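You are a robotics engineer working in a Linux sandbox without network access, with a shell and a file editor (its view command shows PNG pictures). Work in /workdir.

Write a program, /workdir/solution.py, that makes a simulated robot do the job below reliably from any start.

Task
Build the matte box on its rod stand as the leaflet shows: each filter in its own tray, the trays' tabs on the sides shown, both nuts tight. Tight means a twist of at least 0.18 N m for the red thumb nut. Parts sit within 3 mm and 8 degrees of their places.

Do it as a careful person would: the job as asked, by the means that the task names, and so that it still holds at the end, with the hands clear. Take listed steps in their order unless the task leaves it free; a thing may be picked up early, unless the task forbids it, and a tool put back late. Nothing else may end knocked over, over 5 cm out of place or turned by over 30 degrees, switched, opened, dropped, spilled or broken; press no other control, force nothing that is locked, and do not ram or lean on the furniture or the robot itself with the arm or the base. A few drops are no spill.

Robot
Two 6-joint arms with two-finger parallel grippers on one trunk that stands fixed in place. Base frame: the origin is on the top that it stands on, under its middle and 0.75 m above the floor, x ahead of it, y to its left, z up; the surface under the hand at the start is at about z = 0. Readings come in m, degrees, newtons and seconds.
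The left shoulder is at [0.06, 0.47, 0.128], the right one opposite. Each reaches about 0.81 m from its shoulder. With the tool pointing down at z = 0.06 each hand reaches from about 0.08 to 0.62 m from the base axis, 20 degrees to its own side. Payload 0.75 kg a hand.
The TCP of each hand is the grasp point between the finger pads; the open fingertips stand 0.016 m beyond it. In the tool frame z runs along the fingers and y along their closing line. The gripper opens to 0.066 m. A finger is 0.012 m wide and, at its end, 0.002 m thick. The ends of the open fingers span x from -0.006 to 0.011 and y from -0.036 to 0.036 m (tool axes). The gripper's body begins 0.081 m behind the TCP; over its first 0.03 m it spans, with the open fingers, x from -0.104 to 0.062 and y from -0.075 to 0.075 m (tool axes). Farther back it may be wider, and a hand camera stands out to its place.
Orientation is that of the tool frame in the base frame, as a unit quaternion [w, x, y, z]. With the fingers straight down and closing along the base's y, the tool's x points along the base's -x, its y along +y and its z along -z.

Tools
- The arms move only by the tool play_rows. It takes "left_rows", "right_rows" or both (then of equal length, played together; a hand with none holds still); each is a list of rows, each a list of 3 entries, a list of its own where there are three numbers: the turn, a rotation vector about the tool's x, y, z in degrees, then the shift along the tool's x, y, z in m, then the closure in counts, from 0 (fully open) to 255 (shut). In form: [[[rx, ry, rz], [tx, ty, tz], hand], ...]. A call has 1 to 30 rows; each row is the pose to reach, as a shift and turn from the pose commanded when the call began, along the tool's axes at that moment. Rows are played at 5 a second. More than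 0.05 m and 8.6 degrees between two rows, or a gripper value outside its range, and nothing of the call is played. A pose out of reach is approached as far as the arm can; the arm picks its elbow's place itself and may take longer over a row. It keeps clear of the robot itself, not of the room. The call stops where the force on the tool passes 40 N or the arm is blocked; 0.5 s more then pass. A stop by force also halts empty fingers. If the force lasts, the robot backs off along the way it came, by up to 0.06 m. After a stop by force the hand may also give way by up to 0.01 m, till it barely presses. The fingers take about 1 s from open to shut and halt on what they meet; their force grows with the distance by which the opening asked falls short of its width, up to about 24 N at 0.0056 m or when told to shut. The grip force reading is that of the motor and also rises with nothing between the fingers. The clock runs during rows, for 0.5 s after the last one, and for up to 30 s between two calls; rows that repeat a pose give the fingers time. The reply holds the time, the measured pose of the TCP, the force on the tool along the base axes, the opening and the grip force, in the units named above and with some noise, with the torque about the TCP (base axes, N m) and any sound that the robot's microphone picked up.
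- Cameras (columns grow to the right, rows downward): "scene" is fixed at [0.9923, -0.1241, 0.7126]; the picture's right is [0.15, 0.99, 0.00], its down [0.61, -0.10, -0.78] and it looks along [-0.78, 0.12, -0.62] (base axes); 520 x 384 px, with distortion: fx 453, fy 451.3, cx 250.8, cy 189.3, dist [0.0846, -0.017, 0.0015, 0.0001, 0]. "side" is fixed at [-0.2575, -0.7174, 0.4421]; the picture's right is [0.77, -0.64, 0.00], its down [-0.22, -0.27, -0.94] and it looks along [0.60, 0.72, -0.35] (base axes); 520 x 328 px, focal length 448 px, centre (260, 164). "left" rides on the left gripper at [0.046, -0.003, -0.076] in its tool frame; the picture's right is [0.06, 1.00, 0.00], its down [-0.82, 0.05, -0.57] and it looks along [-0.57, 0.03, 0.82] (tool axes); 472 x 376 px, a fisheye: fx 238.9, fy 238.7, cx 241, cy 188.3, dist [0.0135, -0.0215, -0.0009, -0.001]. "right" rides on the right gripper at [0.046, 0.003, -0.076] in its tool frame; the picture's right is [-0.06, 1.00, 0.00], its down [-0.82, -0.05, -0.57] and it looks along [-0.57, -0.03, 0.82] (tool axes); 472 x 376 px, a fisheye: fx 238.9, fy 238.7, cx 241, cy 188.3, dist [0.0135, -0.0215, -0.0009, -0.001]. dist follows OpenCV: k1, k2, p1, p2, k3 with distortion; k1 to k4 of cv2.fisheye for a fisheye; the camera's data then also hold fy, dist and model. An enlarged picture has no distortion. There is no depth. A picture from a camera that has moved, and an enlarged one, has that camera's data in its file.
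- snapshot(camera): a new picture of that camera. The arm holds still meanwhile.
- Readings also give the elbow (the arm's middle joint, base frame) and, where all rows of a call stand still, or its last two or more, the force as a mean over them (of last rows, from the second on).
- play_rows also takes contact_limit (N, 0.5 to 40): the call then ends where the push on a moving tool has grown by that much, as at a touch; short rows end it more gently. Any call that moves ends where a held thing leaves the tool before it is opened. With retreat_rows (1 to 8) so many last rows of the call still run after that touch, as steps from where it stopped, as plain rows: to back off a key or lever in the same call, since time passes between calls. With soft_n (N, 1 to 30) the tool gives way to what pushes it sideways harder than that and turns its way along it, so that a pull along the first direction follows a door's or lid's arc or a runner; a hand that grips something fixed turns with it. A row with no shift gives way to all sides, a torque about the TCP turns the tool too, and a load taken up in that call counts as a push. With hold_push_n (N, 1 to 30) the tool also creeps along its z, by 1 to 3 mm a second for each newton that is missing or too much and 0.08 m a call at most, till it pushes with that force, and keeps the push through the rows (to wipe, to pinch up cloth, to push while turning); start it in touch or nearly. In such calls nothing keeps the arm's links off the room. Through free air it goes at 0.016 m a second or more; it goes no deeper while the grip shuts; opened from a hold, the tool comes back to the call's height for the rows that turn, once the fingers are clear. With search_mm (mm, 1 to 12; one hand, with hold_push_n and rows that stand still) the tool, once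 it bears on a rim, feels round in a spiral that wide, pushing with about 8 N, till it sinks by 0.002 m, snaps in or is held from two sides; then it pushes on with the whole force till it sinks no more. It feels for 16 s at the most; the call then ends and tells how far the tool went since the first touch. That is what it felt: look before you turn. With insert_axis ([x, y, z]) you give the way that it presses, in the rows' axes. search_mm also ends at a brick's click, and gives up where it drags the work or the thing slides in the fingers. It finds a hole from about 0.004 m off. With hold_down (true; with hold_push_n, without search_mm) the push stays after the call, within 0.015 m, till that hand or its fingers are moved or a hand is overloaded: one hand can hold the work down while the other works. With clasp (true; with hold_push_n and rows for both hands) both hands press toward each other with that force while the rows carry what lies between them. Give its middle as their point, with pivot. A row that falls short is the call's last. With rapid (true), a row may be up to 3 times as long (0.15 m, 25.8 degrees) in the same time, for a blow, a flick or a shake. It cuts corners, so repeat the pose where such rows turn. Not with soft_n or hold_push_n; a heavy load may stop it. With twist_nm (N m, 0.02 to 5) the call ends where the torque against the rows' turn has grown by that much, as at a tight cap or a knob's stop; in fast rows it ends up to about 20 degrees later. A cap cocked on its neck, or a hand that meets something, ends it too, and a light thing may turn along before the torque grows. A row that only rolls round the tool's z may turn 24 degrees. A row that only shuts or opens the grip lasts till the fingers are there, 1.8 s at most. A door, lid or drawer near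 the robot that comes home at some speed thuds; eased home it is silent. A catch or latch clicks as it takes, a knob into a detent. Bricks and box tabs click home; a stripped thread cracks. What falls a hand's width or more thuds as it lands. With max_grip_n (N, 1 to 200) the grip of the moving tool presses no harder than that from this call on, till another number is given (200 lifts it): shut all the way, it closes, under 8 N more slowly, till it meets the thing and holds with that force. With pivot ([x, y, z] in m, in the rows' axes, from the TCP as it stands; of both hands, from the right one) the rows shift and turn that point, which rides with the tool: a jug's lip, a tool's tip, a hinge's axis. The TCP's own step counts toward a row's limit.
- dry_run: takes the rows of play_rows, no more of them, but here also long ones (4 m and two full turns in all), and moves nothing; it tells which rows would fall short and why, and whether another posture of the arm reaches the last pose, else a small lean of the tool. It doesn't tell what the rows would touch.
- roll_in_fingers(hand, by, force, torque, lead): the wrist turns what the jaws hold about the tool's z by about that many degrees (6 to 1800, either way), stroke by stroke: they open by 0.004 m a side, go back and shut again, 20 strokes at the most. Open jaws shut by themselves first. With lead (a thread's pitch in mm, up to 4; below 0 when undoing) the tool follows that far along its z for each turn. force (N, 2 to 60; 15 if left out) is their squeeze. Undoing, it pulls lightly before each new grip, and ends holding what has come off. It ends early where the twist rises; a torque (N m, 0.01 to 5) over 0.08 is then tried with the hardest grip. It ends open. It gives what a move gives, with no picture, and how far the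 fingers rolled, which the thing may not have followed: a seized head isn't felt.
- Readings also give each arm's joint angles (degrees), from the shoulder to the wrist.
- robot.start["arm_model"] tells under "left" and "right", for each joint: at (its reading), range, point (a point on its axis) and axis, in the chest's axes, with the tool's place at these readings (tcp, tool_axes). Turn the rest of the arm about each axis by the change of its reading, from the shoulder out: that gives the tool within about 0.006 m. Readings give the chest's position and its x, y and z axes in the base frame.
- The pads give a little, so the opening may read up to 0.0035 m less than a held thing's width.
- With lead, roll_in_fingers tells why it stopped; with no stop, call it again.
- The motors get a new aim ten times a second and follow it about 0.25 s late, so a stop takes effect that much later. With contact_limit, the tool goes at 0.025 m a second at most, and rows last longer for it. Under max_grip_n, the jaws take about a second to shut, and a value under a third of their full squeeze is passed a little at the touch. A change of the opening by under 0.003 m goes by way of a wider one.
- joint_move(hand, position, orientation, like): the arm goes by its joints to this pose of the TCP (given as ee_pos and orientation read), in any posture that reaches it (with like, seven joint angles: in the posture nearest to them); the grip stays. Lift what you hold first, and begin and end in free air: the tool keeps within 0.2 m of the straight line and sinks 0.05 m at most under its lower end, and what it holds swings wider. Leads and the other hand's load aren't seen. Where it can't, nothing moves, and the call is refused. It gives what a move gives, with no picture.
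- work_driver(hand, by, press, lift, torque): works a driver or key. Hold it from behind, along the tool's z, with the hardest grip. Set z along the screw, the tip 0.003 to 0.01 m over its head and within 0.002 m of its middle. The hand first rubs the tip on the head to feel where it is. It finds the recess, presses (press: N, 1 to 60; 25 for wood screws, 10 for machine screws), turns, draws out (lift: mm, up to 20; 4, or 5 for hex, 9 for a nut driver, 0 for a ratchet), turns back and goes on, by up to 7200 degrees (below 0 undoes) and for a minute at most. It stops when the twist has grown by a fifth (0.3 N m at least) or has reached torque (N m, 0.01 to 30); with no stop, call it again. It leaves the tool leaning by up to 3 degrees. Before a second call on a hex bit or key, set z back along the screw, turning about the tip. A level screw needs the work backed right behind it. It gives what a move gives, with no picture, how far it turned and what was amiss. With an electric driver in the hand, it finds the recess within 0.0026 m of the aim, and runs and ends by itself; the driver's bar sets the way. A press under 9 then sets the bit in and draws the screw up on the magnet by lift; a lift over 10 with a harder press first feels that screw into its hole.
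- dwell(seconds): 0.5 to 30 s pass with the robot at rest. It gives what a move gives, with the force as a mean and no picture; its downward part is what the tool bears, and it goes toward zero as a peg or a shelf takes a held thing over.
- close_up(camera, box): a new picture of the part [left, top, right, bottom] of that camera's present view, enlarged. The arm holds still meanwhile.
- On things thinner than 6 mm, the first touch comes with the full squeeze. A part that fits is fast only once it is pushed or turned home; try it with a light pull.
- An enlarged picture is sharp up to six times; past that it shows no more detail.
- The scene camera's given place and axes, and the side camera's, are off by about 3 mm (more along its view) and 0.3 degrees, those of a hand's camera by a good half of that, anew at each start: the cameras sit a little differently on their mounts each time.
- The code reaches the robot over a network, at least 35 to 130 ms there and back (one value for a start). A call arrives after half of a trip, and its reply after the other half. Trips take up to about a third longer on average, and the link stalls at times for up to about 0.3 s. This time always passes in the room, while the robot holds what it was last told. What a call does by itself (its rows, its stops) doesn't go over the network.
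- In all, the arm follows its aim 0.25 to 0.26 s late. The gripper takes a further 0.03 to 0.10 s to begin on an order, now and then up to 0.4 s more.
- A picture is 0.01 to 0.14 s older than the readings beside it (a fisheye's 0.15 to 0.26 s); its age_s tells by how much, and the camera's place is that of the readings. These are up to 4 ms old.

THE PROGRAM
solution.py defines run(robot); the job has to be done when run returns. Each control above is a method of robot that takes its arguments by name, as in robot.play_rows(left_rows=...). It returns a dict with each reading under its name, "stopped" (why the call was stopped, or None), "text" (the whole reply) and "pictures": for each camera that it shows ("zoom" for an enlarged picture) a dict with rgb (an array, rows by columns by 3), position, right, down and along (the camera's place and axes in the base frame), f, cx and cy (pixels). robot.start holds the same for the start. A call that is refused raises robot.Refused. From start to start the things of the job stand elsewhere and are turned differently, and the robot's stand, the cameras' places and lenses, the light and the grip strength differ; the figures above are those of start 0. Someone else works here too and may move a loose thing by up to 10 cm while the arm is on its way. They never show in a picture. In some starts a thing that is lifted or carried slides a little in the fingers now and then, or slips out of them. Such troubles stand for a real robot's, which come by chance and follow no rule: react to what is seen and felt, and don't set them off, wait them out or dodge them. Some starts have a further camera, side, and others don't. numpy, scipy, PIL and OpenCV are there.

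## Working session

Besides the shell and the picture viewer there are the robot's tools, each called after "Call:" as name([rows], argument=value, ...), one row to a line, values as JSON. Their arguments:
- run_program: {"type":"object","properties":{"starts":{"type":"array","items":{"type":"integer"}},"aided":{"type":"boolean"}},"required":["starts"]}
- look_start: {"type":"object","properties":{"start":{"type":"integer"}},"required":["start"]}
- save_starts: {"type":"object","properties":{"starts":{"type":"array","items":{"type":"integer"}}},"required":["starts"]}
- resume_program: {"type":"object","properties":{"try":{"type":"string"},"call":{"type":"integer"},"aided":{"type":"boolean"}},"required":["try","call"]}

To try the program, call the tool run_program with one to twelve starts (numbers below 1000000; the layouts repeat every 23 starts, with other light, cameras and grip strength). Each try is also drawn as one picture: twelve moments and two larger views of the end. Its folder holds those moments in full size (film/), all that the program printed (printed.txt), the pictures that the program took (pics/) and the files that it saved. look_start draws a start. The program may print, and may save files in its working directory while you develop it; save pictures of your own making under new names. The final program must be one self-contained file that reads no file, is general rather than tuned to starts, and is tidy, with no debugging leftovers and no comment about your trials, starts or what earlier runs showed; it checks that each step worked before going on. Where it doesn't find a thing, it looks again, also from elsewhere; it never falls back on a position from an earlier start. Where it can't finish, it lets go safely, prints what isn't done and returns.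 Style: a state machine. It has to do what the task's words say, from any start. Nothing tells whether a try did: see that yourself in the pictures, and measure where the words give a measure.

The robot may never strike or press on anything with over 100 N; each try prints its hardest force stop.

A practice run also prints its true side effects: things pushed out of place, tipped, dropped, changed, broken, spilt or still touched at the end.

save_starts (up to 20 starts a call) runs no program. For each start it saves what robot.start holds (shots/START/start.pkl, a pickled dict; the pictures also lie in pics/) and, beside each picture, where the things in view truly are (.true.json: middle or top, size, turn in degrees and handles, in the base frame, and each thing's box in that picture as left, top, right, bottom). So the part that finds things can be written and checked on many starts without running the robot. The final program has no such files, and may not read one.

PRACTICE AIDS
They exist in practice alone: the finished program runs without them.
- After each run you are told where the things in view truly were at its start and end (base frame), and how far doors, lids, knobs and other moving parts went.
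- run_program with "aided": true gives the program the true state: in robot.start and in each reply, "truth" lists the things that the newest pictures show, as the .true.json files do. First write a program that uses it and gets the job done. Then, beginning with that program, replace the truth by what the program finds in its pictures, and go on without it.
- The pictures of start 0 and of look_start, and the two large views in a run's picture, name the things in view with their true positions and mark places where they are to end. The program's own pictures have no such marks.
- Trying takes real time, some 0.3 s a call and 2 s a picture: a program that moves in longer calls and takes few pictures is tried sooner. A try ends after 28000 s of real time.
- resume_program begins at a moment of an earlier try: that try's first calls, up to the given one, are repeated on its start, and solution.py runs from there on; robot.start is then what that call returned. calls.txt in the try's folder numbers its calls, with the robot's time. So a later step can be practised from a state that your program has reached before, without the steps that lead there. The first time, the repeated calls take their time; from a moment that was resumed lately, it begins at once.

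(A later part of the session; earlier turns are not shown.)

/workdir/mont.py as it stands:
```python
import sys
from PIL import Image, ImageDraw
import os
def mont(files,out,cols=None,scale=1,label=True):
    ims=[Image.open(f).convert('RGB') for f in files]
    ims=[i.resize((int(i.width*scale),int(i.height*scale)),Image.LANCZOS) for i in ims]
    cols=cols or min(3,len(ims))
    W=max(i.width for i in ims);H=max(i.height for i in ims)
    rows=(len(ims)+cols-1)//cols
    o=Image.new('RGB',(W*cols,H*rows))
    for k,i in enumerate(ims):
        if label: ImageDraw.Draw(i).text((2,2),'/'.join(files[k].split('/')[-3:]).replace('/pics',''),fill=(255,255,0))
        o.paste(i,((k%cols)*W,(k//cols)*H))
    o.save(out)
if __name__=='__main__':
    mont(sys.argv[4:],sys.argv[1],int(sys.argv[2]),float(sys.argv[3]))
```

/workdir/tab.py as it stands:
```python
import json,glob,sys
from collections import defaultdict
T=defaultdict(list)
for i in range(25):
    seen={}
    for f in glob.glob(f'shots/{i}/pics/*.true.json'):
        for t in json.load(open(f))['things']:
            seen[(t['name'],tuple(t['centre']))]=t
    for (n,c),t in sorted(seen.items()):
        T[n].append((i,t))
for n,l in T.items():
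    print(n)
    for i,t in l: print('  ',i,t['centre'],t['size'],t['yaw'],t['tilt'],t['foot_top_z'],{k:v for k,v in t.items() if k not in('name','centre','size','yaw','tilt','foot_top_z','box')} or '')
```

Call:
run_program(starts=[0], aided=true)

```text
start 0: the program ran to its end; ended at 6 s after 18 calls; force stops 0; side effects: none; picture: runs/004_start0/film.png
truly, at the start (base frame, m): filter housing middle [0.484, 0.279, 0.064], turned -92.0 degrees; blue filter tray middle [0.256, 0.08, 0.076], turned -90.0 degrees; yellow filter tray middle [0.234, 0.138, 0.076], turned 90.0 degrees; grey square filter middle [0.245, 0.242, 0.061], turned -90.0 degrees; orange square filter middle [0.245, 0.192, 0.061], turned -90.0 degrees; lens hood middle [0.156, -0.339, 0.072], turned -105.0 degrees; top flag middle [0.415, -0.342, 0.035], turned -90.0 degrees; red thumb nut middle [0.385, -0.092, 0.018], turned -67.0 degrees; red thumb nut middle [0.169, -0.033, 0.018], turned 107.0 degrees; rod stand middle [0.295, -0.075, 0.042], turned -90.0 degrees; matte box kit board middle [0.405, -0.07, 0.024], turned -90.0 degrees; matte box leaflet middle [0.566, -0.07, 0.144], turned -90.0 degrees
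truly, at the end (base frame, m): filter housing middle [0.484, 0.279, 0.064], turned -92.0 degrees; blue filter tray middle [0.256, 0.08, 0.076], turned -90.0 degrees; yellow filter tray middle [0.234, 0.138, 0.076], turned 90.0 degrees; grey square filter middle [0.245, 0.242, 0.061], turned -90.0 degrees; orange square filter middle [0.245, 0.192, 0.061], turned -90.0 degrees; lens hood middle [0.156, -0.339, 0.072], turned -105.0 degrees; top flag middle [0.415, -0.342, 0.035], turned -90.0 degrees; red thumb nut middle [0.385, -0.092, 0.018], turned -67.0 degrees; red thumb nut middle [0.169, -0.033, 0.018], turned 107.0 degrees; matte box leaflet middle [0.566, -0.07, 0.144], turned -90.0 degrees; rod stand middle [0.295, -0.075, 0.042], turned -90.0 degrees; matte box kit board middle [0.405, -0.07, 0.024], turned -90.0 degrees
h', 'right_grip_force', 'right_joint angles', 'right_elbow', "left joints allow a turn about the tool's z of", 'chest position', 'chest axes', 'truth', 'pictures'] []
cmd [0.38, -0.07, 0.29] [0.5150380749100542, 0.0, 0.8571673007021123, 0.0]
time: 5.0
left_ee_pos: [0.252, 0.2778, 0.2987]
left_orientation: [0.001, -0.002, 1.0, -0.002]
left_ft_force: [3.2, -3.8, 2.6]
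left_mean force: [3.27, -3.58, 3.31]
left_wrist_torque: [-0.04, 0.01, 0.05]
left_width: 0.0659
left_grip_force: 0.0
left_joint angles: [44.9, -15.3, 0.0, 92.8, 0.1, 102.4, 45.1]
left_elbow: [0.045, 0.4851, 0.4331]
right_ee_pos: [0.3815, -0.0689, 0.2858]
right_orientation: [0.513, 0.002, 0.859, -0.004]
right_ft_force: [2.7, 7.6, 2.9]
right_mean force: [3.57, 8.03, 2.12]
right_wrist_torque: [0.03, 0.11, -0.09]
right_width: 0.0659
right_grip_force: 0.1
right_joint angles: [70.1, 13.8, 0.0, 80.9, -61.6, 70.8, 84.5]
right_elbow: [0.1039, -0.348, 0.405]
right joints allow a turn about the tool's z of: [90.0, -260.0]
chest position: [0.0001, 0.0001, 0.1279]
chest axes: [[1.0, 0.0, 0.0], [0.0, 1.0, 0.0], [0.0, 0.0, 1.0]]
['stopped', 'text', 'time', 'left_ee_pos', 'left_orientation', 'left_ft_force', 'left_mean force', 'left_wrist_torque', 'left_width', 'left_grip_force', 'left_joint angles', 'left_elbow', 'right_ee_pos', 'right_orientation', 'right_ft_force', 'right_mean force', 'right_wrist_torque', 'right_width', 'right_grip_force', 'right_joint angles', 'right_elbow', "right joints allow a turn about the tool's z of", 'chest position', 'chest axes', 'truth', 'pictures'] []
[331, 52, 419, 140] 2.84 times; it has an f, cx and cy of its own
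[270, 49, 358, 137] 3.87 times; it has an f, cx and cy of its own
[197, 50, 285, 138] 4.41 times; it has an f, cx and cy of its own
[126, 56, 214, 144] 4.01 times; it has an f, cx and cy of its own
[67, 66, 155, 154] 3.09 times; it has an f, cx and cy of its own
[336, 0, 424, 76] 1.17 times; it has an f, cx and cy of its own
[270, 0, 358, 66] 3.38 times; it has an f, cx and cy of its own
[193, 0, 281, 65] 4.13 times; it has an f, cx and cy of its own
[117, 0, 205, 75] 3.03 times; it has an f, cx and cy of its own
[54, 4, 142, 92] 1.17 times; it has an f, cx and cy of its own
[330, 0, 418, 15] 2.27 times; it has an f, cx and cy of its own
[265, 0, 353, 1] 3.62 times; it has an f, cx and cy of its own
the box must be [left, top, right, bottom]
[113, 0, 201, 11] 3.33 times; it has an f, cx and cy of its own
[51, 0, 139, 32] 1.23 times; it has an f, cx and cy of its own
```

```bash
cd /workdir; python3 - <<'E'
from PIL import Image
import glob
fs=sorted(glob.glob('runs/004_start0/pics/0*.png'))
fs=[f for f in fs if '000_' not in f]
print(fs)
ims=[Image.open(f).rotate(180) for f in fs]
o=Image.new('RGB',(472*4,472*3))
for k,i in enumerate(ims[:12]): o.paste(i,((k%4)*472,(k//4)*472))
o.save('view/a.png')
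E
```

```text
['runs/004_start0/pics/003_right.png', 'runs/004_start0/pics/005_zoom.png', 'runs/004_start0/pics/006_zoom.png', 'runs/004_start0/pics/007_zoom.png', 'runs/004_start0/pics/008_zoom.png', 'runs/004_start0/pics/009_zoom.png', 'runs/004_start0/pics/010_zoom.png', 'runs/004_start0/pics/011_zoom.png', 'runs/004_start0/pics/012_zoom.png', 'runs/004_start0/pics/013_zoom.png', 'runs/004_start0/pics/014_zoom.png', 'runs/004_start0/pics/015_zoom.png', 'runs/004_start0/pics/016_zoom.png', 'runs/004_start0/pics/017_zoom.png', 'runs/004_start0/pics/018_zoom.png']
```

View /workdir/view/a.png

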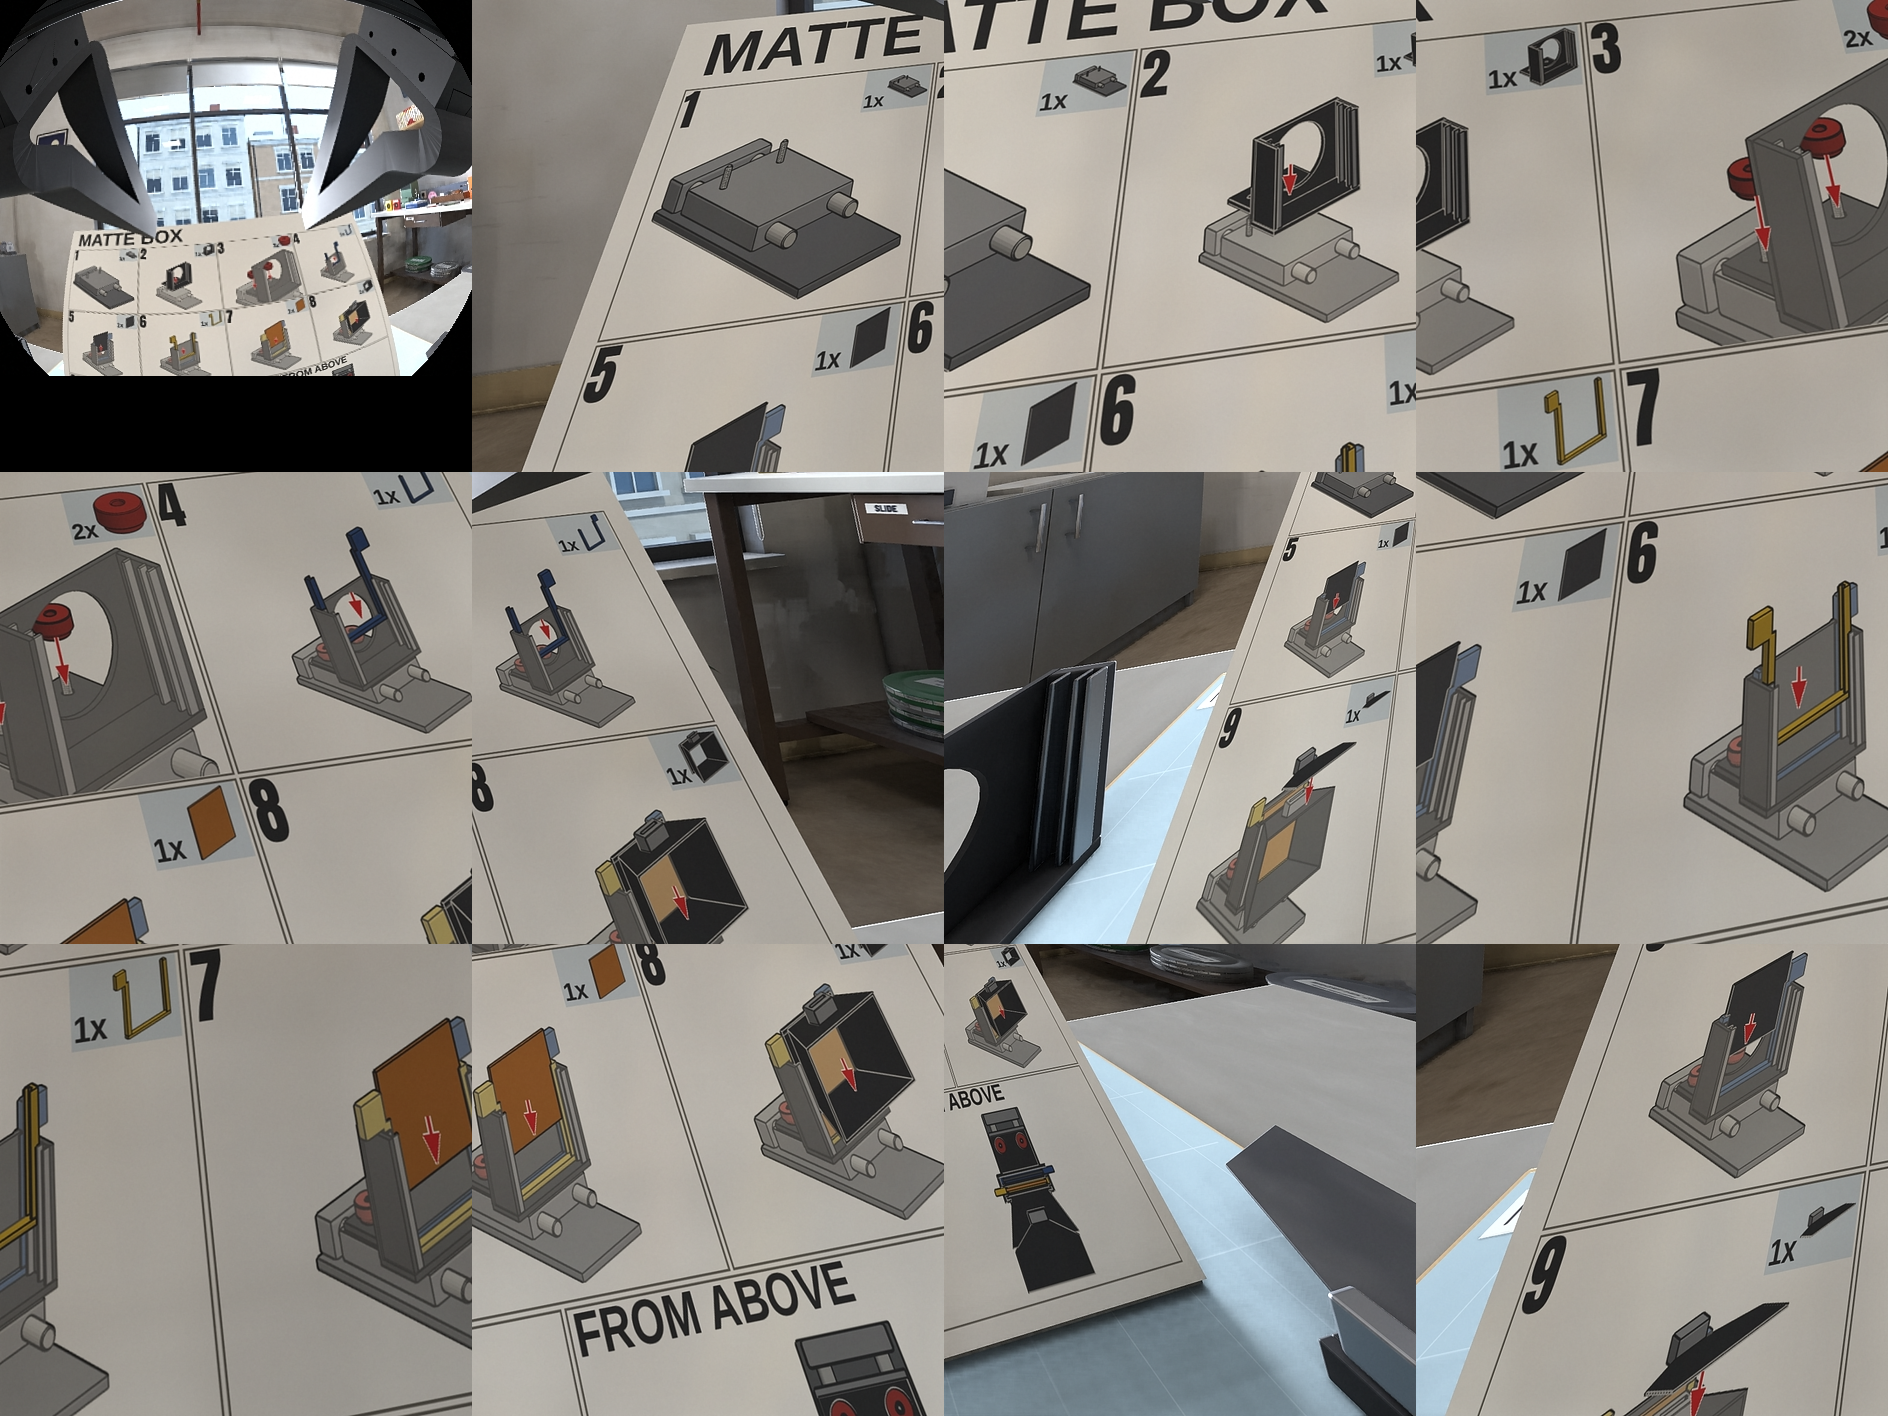

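```bash
mkdir -p /workdir/dev && cd /workdir
cat > dev/base.py <<'E'
import numpy as np, pickle, cv2, time
from scipy.spatial.transform import Rotation as Rot
def q2R(q): return Rot.from_quat([q[1],q[2],q[3],q[0]]).as_matrix()
def R2q(R):
    q=Rot.from_matrix(R).as_quat(); return [float(q[3]),float(q[0]),float(q[1]),float(q[2])]
DOWN=np.diag([-1.,1,-1])
def Rz(a): return Rot.from_euler('z',a,degrees=True).as_matrix()
def Ry(a): return Rot.from_euler('y',a,degrees=True).as_matrix()
def Rx(a): return Rot.from_euler('x',a,degrees=True).as_matrix()
def proj(c,P):
    d=np.array(P)-c['position']; v=np.array([d@c['right'],d@c['down'],d@c['along']])
    if c.get('model')=='fisheye':
        r=np.hypot(v[0],v[1]); th=np.arctan2(r,v[2]); k=c['dist']
        td=th*(1+k[0]*th**2+k[1]*th**4+k[2]*th**6+k[3]*th**8)
        return np.array([c['cx']+c['f']*td*v[0]/r,c['cy']+c['fy']*td*v[1]/r])
    x=v[:2]/v[2]
    if c.get('model')=='radial':
        r2=x@x; x=x*(1+c['dist'][0]*r2+c['dist'][1]*r2*r2)
    return np.array([c['cx']+c['f']*x[0],c['cy']+c.get('fy',c['f'])*x[1]])
class Dev:
    def __init__(s,robot):
        s.r=robot; st=robot.start; s.last=st
        s.cmd={h:(np.array(st[h+'_ee_pos']),q2R(st[h+'_orientation'])) for h in('left','right')}
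        s.g={'left':0,'right':0}
    def move(s,h,p,R,g=None,**kw):
        if g is not None: s.g[h]=g
        p0,R0=s.cmd[h]
        rv=Rot.from_matrix(R0.T@R).as_rotvec(degrees=True); t=R0.T@(np.array(p)-p0)
        n=int(max(np.linalg.norm(rv)/7.5,np.linalg.norm(t)/0.035,1))+1
        rows=[[list(map(float,rv*k/n)),list(map(float,t*k/n)),s.g[h]] for k in range(1,n+1)]
        rows+= [rows[-1]]*2
        r=s.r.play_rows(**{h+'_rows':rows},**kw); s.last=r
        s.cmd[h]=(np.array(p),R)
        e=np.array(r[h+'_ee_pos'])-p
        print('move',h,np.round(p,3),'err',np.round(e*1000,1),np.round(Rot.from_matrix(q2R(r[h+'_orientation'])@R.T).as_rotvec(degrees=True),1),r['stopped'],r[h+'_joint angles'])
        return r
    def viewpose(s,T,az,el,dist):
        # camera axis aimed at T; az: heading of view; el: depression angle
        R=Rz(az)@Ry(-(90-el-34.8))@DOWN
        al=R@np.array([-0.57,0,0.82]); al/=np.linalg.norm(al)
        cam=np.array(T)-al*dist
        return cam-R@np.array([0.046,0,-0.076]),R
    def look(s,h,T,az,el,dist,boxes=(80,)):
        p,R=s.viewpose(T,az,el,dist); s.move(h,p,R)
        c=s.r.snapshot(camera=h)['pictures'][h]
        for b in boxes:
            s.zoom(h,c,T,b)
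        return c
    def zoom(s,h,c,T,b):
        u=proj(c,T)
        return s.r.close_up(camera=h,box=[int(u[0]-b/2),int(u[1]-b/2),int(u[0]+b/2),int(u[1]+b/2)])['pictures']['zoom']
E
cat > solution.py <<'E'
import sys; sys.path.insert(0,'/workdir/dev')
from base import *
def run(robot):
    d=Dev(robot)
    d.move('left',[0.25,0.30,0.3],DOWN)
    S=[0.295,-0.065,0.05]
    d.look('right',S,0,80,0.25,(170,90))
    d.look('right',S,0,40,0.25,(170,90))
    d.look('right',S,90,35,0.25,(150,90))
    d.move('right',[0.33,-0.2,0.28],DOWN)
    F=[0.415,-0.342,0.035]
    d.look('right',F,0,80,0.25,(170,80))
    d.look('right',F,0,30,0.22,(170,80))
    d.move('right',[0.33,-0.2,0.28],DOWN)
    d.look('right',F,-70,30,0.22,(170,80))
    d.move('right',[0.33,-0.2,0.28],DOWN)
    H=[0.484,0.279,0.064]
    d.look('left',[0.484,0.279,0.1],0,85,0.25,(170,80))
    d.look('left',H,0,45,0.28,(150,))
    d.look('left',H,80,45,0.28,(150,))
E
```

```text
(no output)
```

Call:
run_program(starts=[0], aided=true)

```text
start 0: the program ran to its end; ended at 34 s after 38 calls; force stops 0; side effects: none; picture: runs/005_start0/film.png
truly, at the start (base frame, m): filter housing middle [0.484, 0.279, 0.064], turned -92.0 degrees; blue filter tray middle [0.256, 0.08, 0.076], turned -90.0 degrees; yellow filter tray middle [0.234, 0.138, 0.076], turned 90.0 degrees; grey square filter middle [0.245, 0.242, 0.061], turned -90.0 degrees; orange square filter middle [0.245, 0.192, 0.061], turned -90.0 degrees; lens hood middle [0.156, -0.339, 0.072], turned -105.0 degrees; top flag middle [0.415, -0.342, 0.035], turned -90.0 degrees; red thumb nut middle [0.385, -0.092, 0.018], turned -67.0 degrees; red thumb nut middle [0.169, -0.033, 0.018], turned 107.0 degrees; rod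 stand middle [0.295, -0.075, 0.042], turned -90.0 degrees; matte box kit board middle [0.405, -0.07, 0.024], turned -90.0 degrees; matte box leaflet middle [0.566, -0.07, 0.144], turned -90.0 degrees
truly, at the end (base frame, m): filter housing middle [0.484, 0.279, 0.064], turned -92.0 degrees; blue filter tray middle [0.256, 0.08, 0.076], turned -90.0 degrees; yellow filter tray middle [0.234, 0.138, 0.076], turned 90.0 degrees; grey square filter middle [0.245, 0.242, 0.061], turned -90.0 degrees; orange square filter middle [0.245, 0.192, 0.061], turned -90.0 degrees; lens hood middle [0.156, -0.339, 0.072], turned -105.0 degrees; top flag middle [0.415, -0.342, 0.035], turned -90.0 degrees; red thumb nut middle [0.385, -0.092, 0.018], turned -67.0 degrees; red thumb nut middle [0.169, -0.033, 0.018], turned 107.0 degrees; matte box leaflet middle [0.566, -0.07, 0.144], turned -90.0 degrees; rod stand middle [0.295, -0.075, 0.042], turned -90.0 degrees; matte box kit board middle [0.405, -0.07, 0.024], turned -90.0 degrees
move left [0.25 0.3  0.3 ] err [ 2.5 -2.7 -0.5] [-0.3 -0.1  0. ] None [41.6, -17.8, 0.0, 94.9, 0.3, 102.6, 41.6]
move right [ 0.261 -0.065  0.208] err [ 2.7 -0.6  6.2] [ 0.8 -1.1 -0.3] None [54.7, 28.0, 0.0, 55.8, 20.7, 108.5, 59.3]
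move right [ 0.168 -0.065  0.149] err [ 0.2  1.1 -4. ] [-0.5 -0.3 -0.3] None [82.4, 12.0, 0.0, 91.7, -15.9, 75.4, 86.4]
move right [ 0.295 -0.2    0.138] err [-4.5 -0.2  0.8] [ 0.4 -0.1 -0.1] None [40.9, -6.7, 0.0, 117.7, 18.5, 56.6, -57.7]
move right [ 0.33 -0.2   0.28] err [-3.3 -2.2  0. ] [0.5 0.2 0.5] None [44.9, 4.6, 0.0, 74.4, 0.5, 100.9, 44.4]
move right [ 0.381 -0.342  0.193] err [-0.3 -0.5  1.6] [ 0.8 -0.3 -0.2] None [17.1, 12.7, 0.0, 83.2, 8.2, 107.2, 17.9]
move right [ 0.298 -0.342  0.096] err [ 0.3 -0.1 -0.2] [ 0.5  0.1 -0.6] None [39.6, -22.3, 0.0, 142.7, -23.4, 42.2, 55.3]
move right [ 0.33 -0.2   0.28] err [ 0.3 -3.7 -0.4] [ 0.3 -0.2 -0.3] None [44.5, 4.6, 0.0, 74.4, 0.1, 100.6, 44.8]
move right [ 0.375 -0.232  0.096] err [-0.3  1.1  4.3] [ 0.9 -0.2  0.2] None [47.9, 17.6, 0.0, 94.7, -22.0, 79.9, 124.1]
move right [ 0.33 -0.2   0.28] err [-3.4 -0.5  0.1] [0.3 0.1 0. ] None [45.2, 4.8, 0.0, 74.2, 0.3, 101.0, 45.2]
move left [0.464 0.279 0.26 ] err [-51.7   4.9   9. ] [-0.5 -6.8  0.4] None [23.2, 24.5, 0.0, 50.8, 11.5, 125.4, 28.3]
move left [0.345 0.279 0.195] err [-43.3   5.4  -5.6] [-0.4 -7.   0.2] None [45.3, -18.0, 0.0, 117.9, -12.8, 68.2, 49.0]
move left [0.46  0.142 0.195] err [-47.    5.5   8.2] [-0.1 -6.8 -0.5] None [47.9, 25.4, 0.0, 59.9, -13.1, 96.1, 126.7]
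```

```bash
cd /workdir; ls runs/005_start0/pics/*zoom.png | wc -l; python3 mont.py view/a.png 4 1 $(ls runs/005_start0/pics/*zoom.png | head -12)
```

```text
16
```

View /workdir/view/a.png

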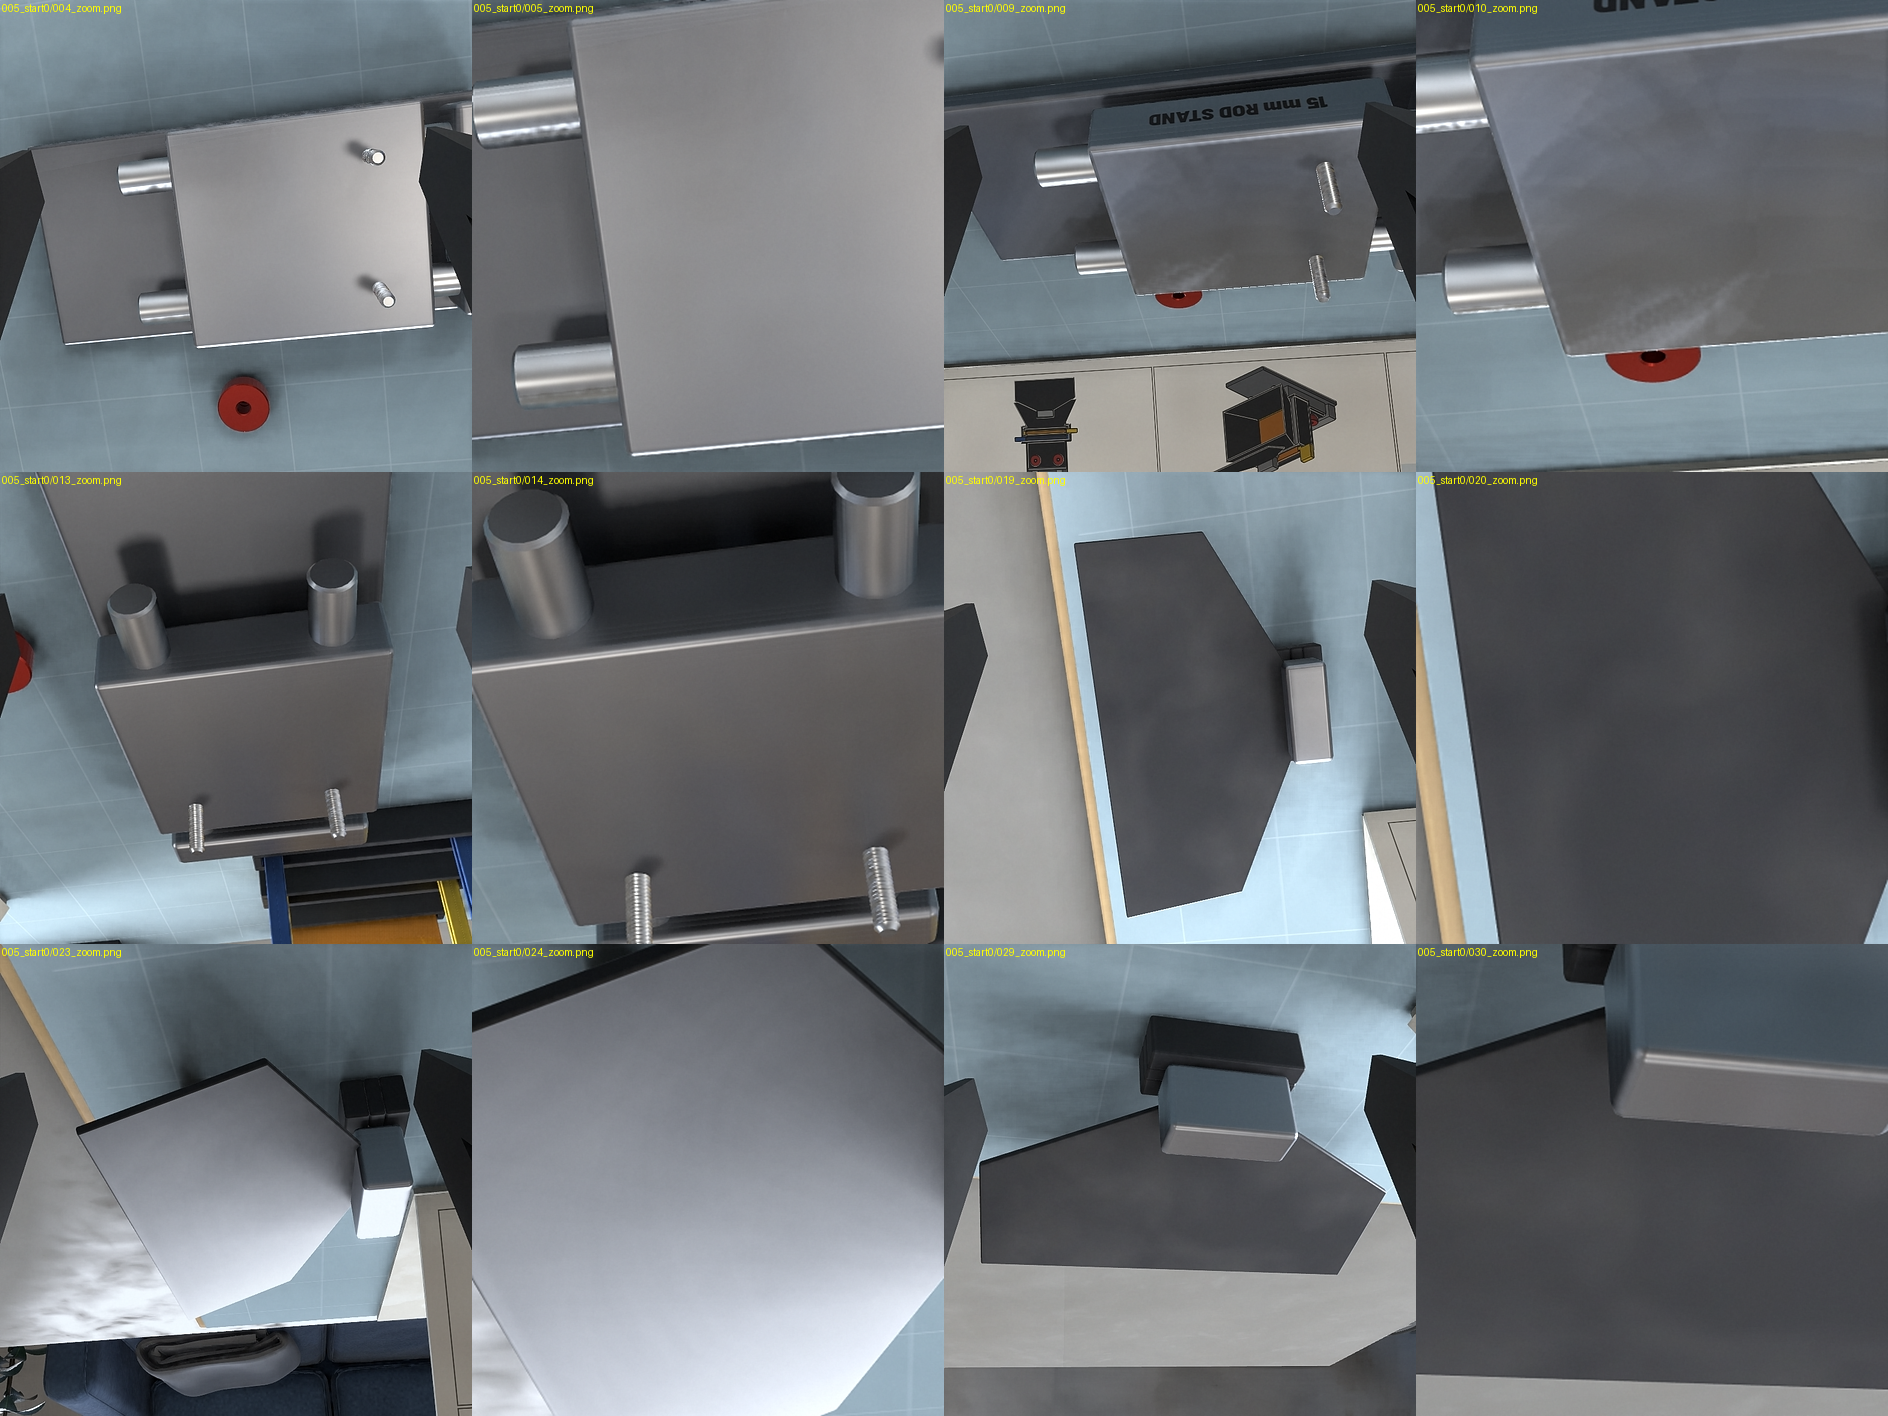

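```bash
cd /workdir; python3 mont.py view/a.png 4 1 $(ls runs/005_start0/pics/*zoom.png | tail -4)
```

```text
(no output)
```

View /workdir/view/a.png

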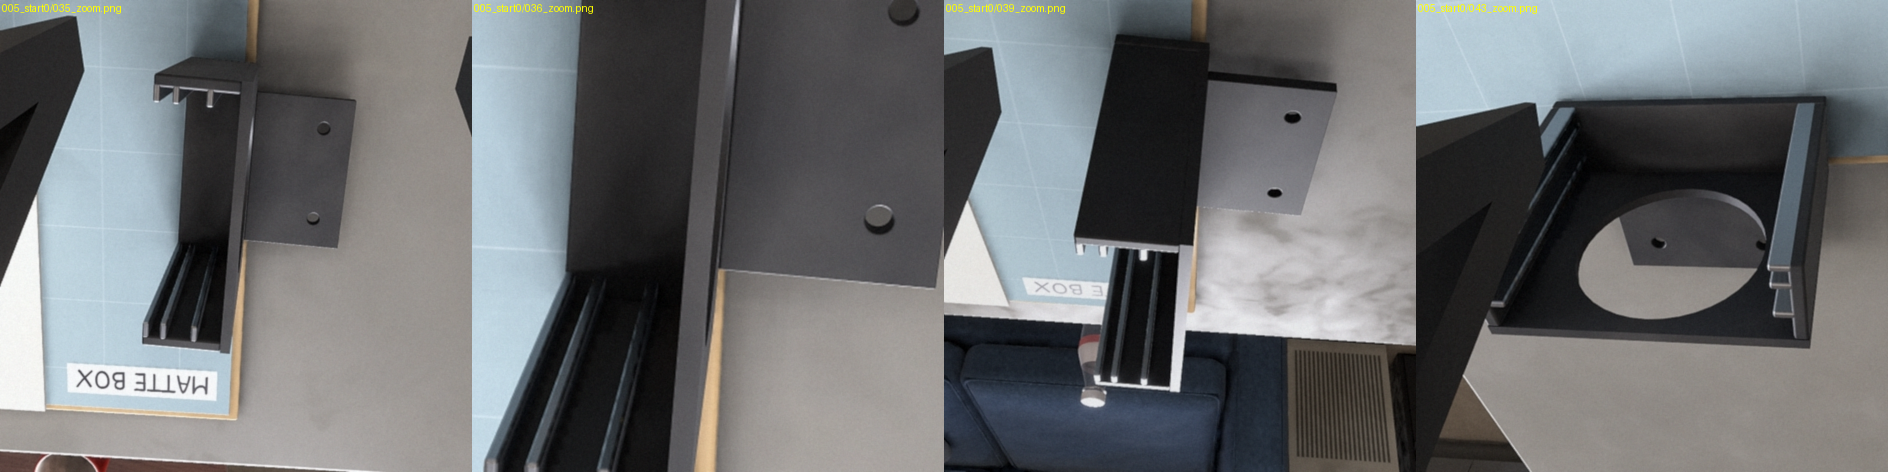

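Call:
look_start(start=5)

```text
time: 0.0
left_ee_pos: [0.298, 0.1908, 0.2647]
left_orientation: [-0.007, 0.001, 1.0, 0.008]
left_ft_force: [-0.4, 0.4, -0.5]
left_wrist_torque: [-0.01, 0.0, 0.0]
left_width: 0.066
left_grip_force: 0.1
left_joint angles: [49.5, 2.7, 0.0, 79.7, 0.1, 98.8, 49.3]
left_elbow: [0.108, 0.414, 0.4251]
right_ee_pos: [0.3957, -0.4713, 0.2584]
right_orientation: [-0.009, 0.0, 1.0, 0.0]
right_ft_force: [0.0, 0.5, -0.3]
right_wrist_torque: [-0.04, -0.04, -0.01]
right_width: 0.066
right_grip_force: 0.0
right_joint angles: [-0.2, -3.6, 0.0, 88.5, 0.0, 96.2, -0.3]
right_elbow: [0.1011, -0.4699, 0.4311]
chest position: [-0.0001, 0.0, 0.1279]
chest axes: [[1.0, 0.0, 0.0], [0.0, 1.0, 0.0], [0.0, 0.0, 1.0]]
pictures: runs/006_start5/pics/000_scene.png, runs/006_start5/pics/000_right.png, runs/006_start5/pics/000_left.png, runs/006_start5/pics/000_side.png
```

View /workdir/runs/006_start5/pics/000_scene.png

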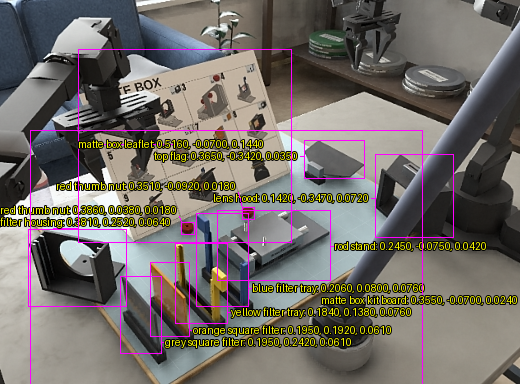

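```bash
cd /workdir; python3 - <<'E'
import pickle,numpy as np
np.set_printoptions(precision=3,suppress=True,linewidth=200)
for i in range(40):
    d=pickle.load(open(f'shots/{i}/start.pkl','rb'))
    p=d['pictures']
    print(i,d['left_ee_pos'],d['right_ee_pos'],'sc',p['scene']['position'],round(p['scene']['f']),'side',p['side']['position'] if 'side' in p else None,p['left']['f'],p['right']['f'],p['left']['rgb'].shape[:2],d['arm_model']['left']['point'][1],d['chest position'][2])
E
```

```text
0 [0.3042, 0.1804, 0.2609] [0.3371, -0.0992, 0.2339] sc [ 0.992 -0.124  0.713] 453 side [-0.258 -0.717  0.442] 238.9 238.9 (376, 472) [0.06, 0.47, 0.0] 0.1279
1 [0.3182, 0.1549, 0.2613] [0.3226, -0.1455, 0.2657] sc [-0.331  0.603  1.187] 520 side [-0.881 -1.138  0.893] 238.9 238.9 (376, 472) [0.06, 0.47, 0.0] 0.1279
2 [0.3232, 0.1428, 0.2349] [0.3219, -0.1424, 0.235] sc [0.815 0.448 0.722] 467 side [-0.228 -1.126  0.654] 238.9 238.9 (376, 472) [0.06, 0.47, 0.0] 0.1279
3 [0.325, 0.1368, 0.2339] [0.3257, -0.1348, 0.2347] sc [-0.315 -0.638  0.704] 431 side [0.602 1.05  0.693] 238.9 238.9 (376, 472) [0.06, 0.47, 0.0] 0.128
4 [0.3231, 0.1448, 0.2718] [0.3257, -0.1346, 0.2755] sc [0.828 0.486 0.643] 510 side [-0.243  0.587  0.495] 238.9 238.9 (376, 472) [0.06, 0.47, 0.0] 0.1278
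5 [0.298, 0.1908, 0.2647] [0.3957, -0.4713, 0.2584] sc [-0.347  0.466  0.679] 520 side [0.353 0.792 0.402] 238.9 238.9 (376, 472) [0.06, 0.47, 0.0] 0.1279
6 [0.307, 0.1754, 0.2354] [0.3183, -0.1525, 0.2352] sc [0.908 0.146 0.727] 476 side [-0.292  0.57   0.543] 238.9 238.9 (376, 472) [0.06, 0.47, 0.0] 0.128
7 [0.3532, 0.2236, 0.2355] [0.2703, -0.1003, 0.2812] sc [-0.22   0.485  0.76 ] 455 side [-0.827  1.117  0.711] 238.9 238.9 (376, 472) [0.06, 0.47, 0.0] 0.1281
8 [0.3421, 0.0866, 0.2332] [0.3949, -0.4694, 0.2262] sc [-0.244  0.451  0.649] 520 side [-0.031 -0.979  0.409] 238.9 238.9 (376, 472) [0.06, 0.47, 0.0] 0.128
9 [0.3412, 0.0901, 0.2335] [0.324, -0.2646, 0.2361] sc [0.846 0.31  0.734] 418 side [-0.304  0.448  0.536] 238.9 238.9 (376, 472) [0.06, 0.47, 0.0] 0.128
10 [0.2734, 0.0928, 0.2754] [0.3246, -0.1363, 0.2342] sc [ 0.822 -0.481  0.877] 356 side [-0.626 -1.036  0.54 ] 238.9 238.9 (376, 472) [0.06, 0.47, 0.0] 0.128
11 [0.3233, 0.1426, 0.2342] [0.3137, -0.1614, 0.2581] sc [ 0.882 -0.535  0.786] 358 side [-0.717 -1.342  0.842] 238.9 238.9 (376, 472) [0.06, 0.47, 0.0] 0.128
12 [0.3156, 0.1582, 0.235] [0.3334, -0.1125, 0.2347] sc [ 1.328 -0.636  1.251] 520 side [-0.624  0.756  0.502] 238.9 238.9 (376, 472) [0.06, 0.47, 0.0] 0.1279
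13 [0.2646, 0.1171, 0.2849] [0.3965, -0.4699, 0.2763] sc [-0.306 -0.798  1.12 ] 520 side [0.012 0.762 0.458] 238.9 238.9 (376, 472) [0.06, 0.47, 0.0] 0.1281
14 [0.3342, 0.1124, 0.234] [0.3083, -0.171, 0.2355] sc [0.982 0.642 0.972] 520 side [-0.378  0.971  0.43 ] 238.9 238.9 (376, 472) [0.06, 0.47, 0.0] 0.1282
15 [0.3258, 0.1352, 0.2342] [0.3949, -0.4697, 0.2255] sc [-0.058 -0.515  0.91 ] 394 side [-0.173  0.645  0.528] 238.9 238.9 (376, 472) [0.06, 0.47, 0.0] 0.1279
16 [0.3151, 0.1604, 0.2344] [0.2747, -0.0848, 0.2735] sc [0.792 0.46  0.844] 476 side [-0.282 -1.19   0.59 ] 238.9 238.9 (376, 472) [0.06, 0.47, 0.0] 0.128
17 [0.325, 0.1371, 0.2347] [0.3122, -0.1659, 0.2558] sc [-0.52  -1.029  1.282] 520 side [-0.273  0.659  0.449] 238.9 238.9 (376, 472) [0.06, 0.47, 0.0] 0.128
18 [0.2992, 0.1891, 0.2811] [0.336, -0.1036, 0.234] sc [0.92  0.056 0.806] 476 side [-0.781  1.088  0.811] 238.9 238.9 (376, 472) [0.06, 0.47, 0.0] 0.1279
19 [0.3278, 0.1318, 0.2341] [0.3401, -0.0894, 0.2334] sc [ 0.837 -0.664  0.677] 398 side [-0.384  0.641  0.361] 238.9 238.9 (376, 472) [0.06, 0.47, 0.0] 0.1279
20 [0.2749, 0.0887, 0.2749] [0.3156, -0.1578, 0.235] sc [0.546 0.466 0.92 ] 436 side [-0.183  0.779  0.383] 238.9 238.9 (376, 472) [0.06, 0.47, 0.0] 0.1279
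21 [0.3363, 0.1073, 0.2335] [0.3261, -0.1332, 0.2346] sc [-0.361  0.779  0.899] 520 side [-0.278 -1.584  0.726] 238.9 238.9 (376, 472) [0.06, 0.47, 0.0] 0.1281
22 [0.3434, 0.082, 0.2331] [0.3065, -0.1747, 0.235] sc [-0.3    1.181  1.087] 520 side [0.763 0.575 0.469] 238.9 238.9 (376, 472) [0.06, 0.47, 0.0] 0.128
23 [0.3236, 0.1408, 0.2344] [0.2772, -0.076, 0.2622] sc [-0.125 -0.447  0.892] 363 side [0.863 1.042 0.409] 238.9 238.9 (376, 472) [0.06, 0.47, 0.0] 0.1279
24 [0.3062, 0.1787, 0.294] [0.3423, -0.0851, 0.2332] sc [ 0.395 -0.864  0.703] 399 side [-0.462 -1.054  0.664] 238.9 238.9 (376, 472) [0.06, 0.47, 0.0] 0.1281
25 [0.3254, 0.1374, 0.2348] [0.3219, -0.1428, 0.2349] sc [-0.268 -1.15   1.331] 520 side [ 0.631 -0.88   0.394] 238.9 238.9 (376, 472) [0.06, 0.47, 0.0] 0.1279
26 [0.3224, 0.1448, 0.2679] [0.3385, -0.0956, 0.2341] sc [-0.48   0.805  0.831] 520 side [-0.064 -0.903  0.49 ] 238.9 238.9 (376, 472) [0.06, 0.47, 0.0] 0.1281
27 [0.3294, 0.1278, 0.2342] [0.3282, -0.1279, 0.2647] sc [ 0.733 -0.443  0.901] 350 side [0.094 0.766 0.434] 238.9 238.9 (376, 472) [0.06, 0.47, 0.0] 0.1278
28 [0.2874, 0.2072, 0.3069] [0.3967, -0.4714, 0.3] sc [-0.294  0.45   0.76 ] 495 side [-0.403 -0.694  0.486] 238.9 238.9 (376, 472) [0.06, 0.47, 0.0] 0.1279
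29 [0.3007, 0.1869, 0.2914] [0.3403, -0.0884, 0.2338] sc [ 0.895 -0.396  0.622] 443 side [-0.529 -0.872  0.582] 238.9 238.9 (376, 472) [0.06, 0.47, 0.0] 0.128
30 [0.3227, 0.1449, 0.2751] [0.3381, -0.0974, 0.2339] sc [-0.258  0.539  0.672] 480 side [-0.684 -1.325  0.66 ] 238.9 238.9 (376, 472) [0.06, 0.47, 0.0] 0.128
31 [0.3404, 0.0942, 0.26] [0.3954, -0.4691, 0.2531] sc [0.859 0.346 0.736] 480 side [-0.255  0.576  0.363] 238.9 238.9 (376, 472) [0.06, 0.47, 0.0] 0.1281
32 [0.348, 0.0581, 0.2328] [0.3468, -0.2335, 0.2358] sc [ 0.963 -0.275  0.741] 426 side [-0.215  0.55   0.494] 238.9 238.9 (376, 472) [0.06, 0.47, 0.0] 0.128
33 [0.3134, 0.1627, 0.2349] [0.3224, -0.1409, 0.2346] sc [ 1.139 -0.372  1.127] 520 side [-0.25   0.667  0.52 ] 238.9 238.9 (376, 472) [0.06, 0.47, 0.0] 0.1279
34 [0.3367, 0.1087, 0.2689] [0.3201, -0.1474, 0.235] sc [0.901 0.435 0.677] 454 side [-0.234  0.675  0.474] 238.9 238.9 (376, 472) [0.06, 0.47, 0.0] 0.128
35 [0.3088, 0.1723, 0.2349] [0.3153, -0.1584, 0.2351] sc [-0.054  0.434  0.853] 413 side [-0.269 -0.77   0.382] 238.9 238.9 (376, 472) [0.06, 0.47, 0.0] 0.1281
36 [0.3186, 0.1526, 0.2348] [0.3953, -0.4699, 0.2269] sc [-0.243 -0.872  1.097] 520 side [ 0.042 -0.927  0.57 ] 238.9 238.9 (376, 472) [0.06, 0.47, 0.0] 0.128
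37 [0.3348, 0.1106, 0.2338] [0.3165, -0.1547, 0.2356] sc [ 0.127 -0.838  0.668] 432 side [0.232 0.805 0.435] 238.9 238.9 (376, 472) [0.06, 0.47, 0.0] 0.1281
38 [0.3186, 0.1533, 0.2685] [0.3954, -0.4697, 0.2597] sc [1.115 0.493 0.914] 520 side [-0.326  1.001  0.457] 238.9 238.9 (376, 472) [0.06, 0.47, 0.0] 0.128
39 [0.3075, 0.1754, 0.235] [0.2759, -0.0811, 0.2797] sc [ 0.977 -0.271  0.865] 420 side [0.071 0.853 0.37 ] 238.9 238.9 (376, 472) [0.06, 0.47, 0.0] 0.1278
```

```bash
cd /workdir; python3 - <<'E'
s=open('dev/base.py').read()
s=s.replace("""        print('move',h""","""        if np.linalg.norm(e)>0.015 or r['stopped']: s.cmd[h]=(np.array(r[h+'_ee_pos']),q2R(r[h+'_orientation']))
        print('move',h""")
s=s.replace("""        c=s.r.snapshot(camera=h)['pictures'][h]
""","""        c=s.r.snapshot(camera=h)['pictures'][h]; s.c=c
""")
open('dev/base.py','w').write(s)
E
cat > solution.py <<'E'
import sys; sys.path.insert(0,'/workdir/dev')
from base import *
def run(robot):
    d=Dev(robot)
    T={t['name']:np.array(t['centre']) for t in robot.start['truth']}
    d.move('right',[0.33,-0.3,0.3],DOWN)
    B=T['blue filter tray']; Y=T['yellow filter tray']
    c=d.look('left',B+[0.055,0,0.05],-30,70,0.16,(80,))
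    d.zoom('left',c,B+[-0.06,0,0.035],80)
    c=d.look('left',B+[0,0,0.0],-80,50,0.28,(150,))
    d.zoom('left',c,B+[0.05,0,0.04],80)
    d.zoom('left',c,B+[-0.05,0,0.04],80)
    d.move('left',[0.25,0.35,0.3],DOWN)
    c=d.look('right',B+[0,0,0.0],90,25,0.28,(150,))
    d.zoom('right',c,B+[0.05,0,0.04],80)
    d.zoom('right',c,B+[-0.05,0,0.04],80)
    d.zoom('right',c,B+[-0.05,0,-0.04],80)
    c=d.look('right',B+[0,0.03,0.0],10,40,0.25,(150,))
    d.move('right',[0.33,-0.2,0.3],DOWN)
    H=T['lens hood']
    c=d.look('right',H+[0,0,0.04],0,85,0.25,(170,80))
    d.move('right',[0.33,-0.2,0.3],DOWN)
    c=d.look('right',H,-100,45,0.28,(170,))
    d.move('right',[0.33,-0.2,0.3],DOWN)
    c=d.look('right',H,-170,55,0.28,(170,))
    d.move('right',[0.33,-0.2,0.3],DOWN)
    c=d.look('right',H,100,55,0.28,(170,))
E
```

```text
(no output)
```

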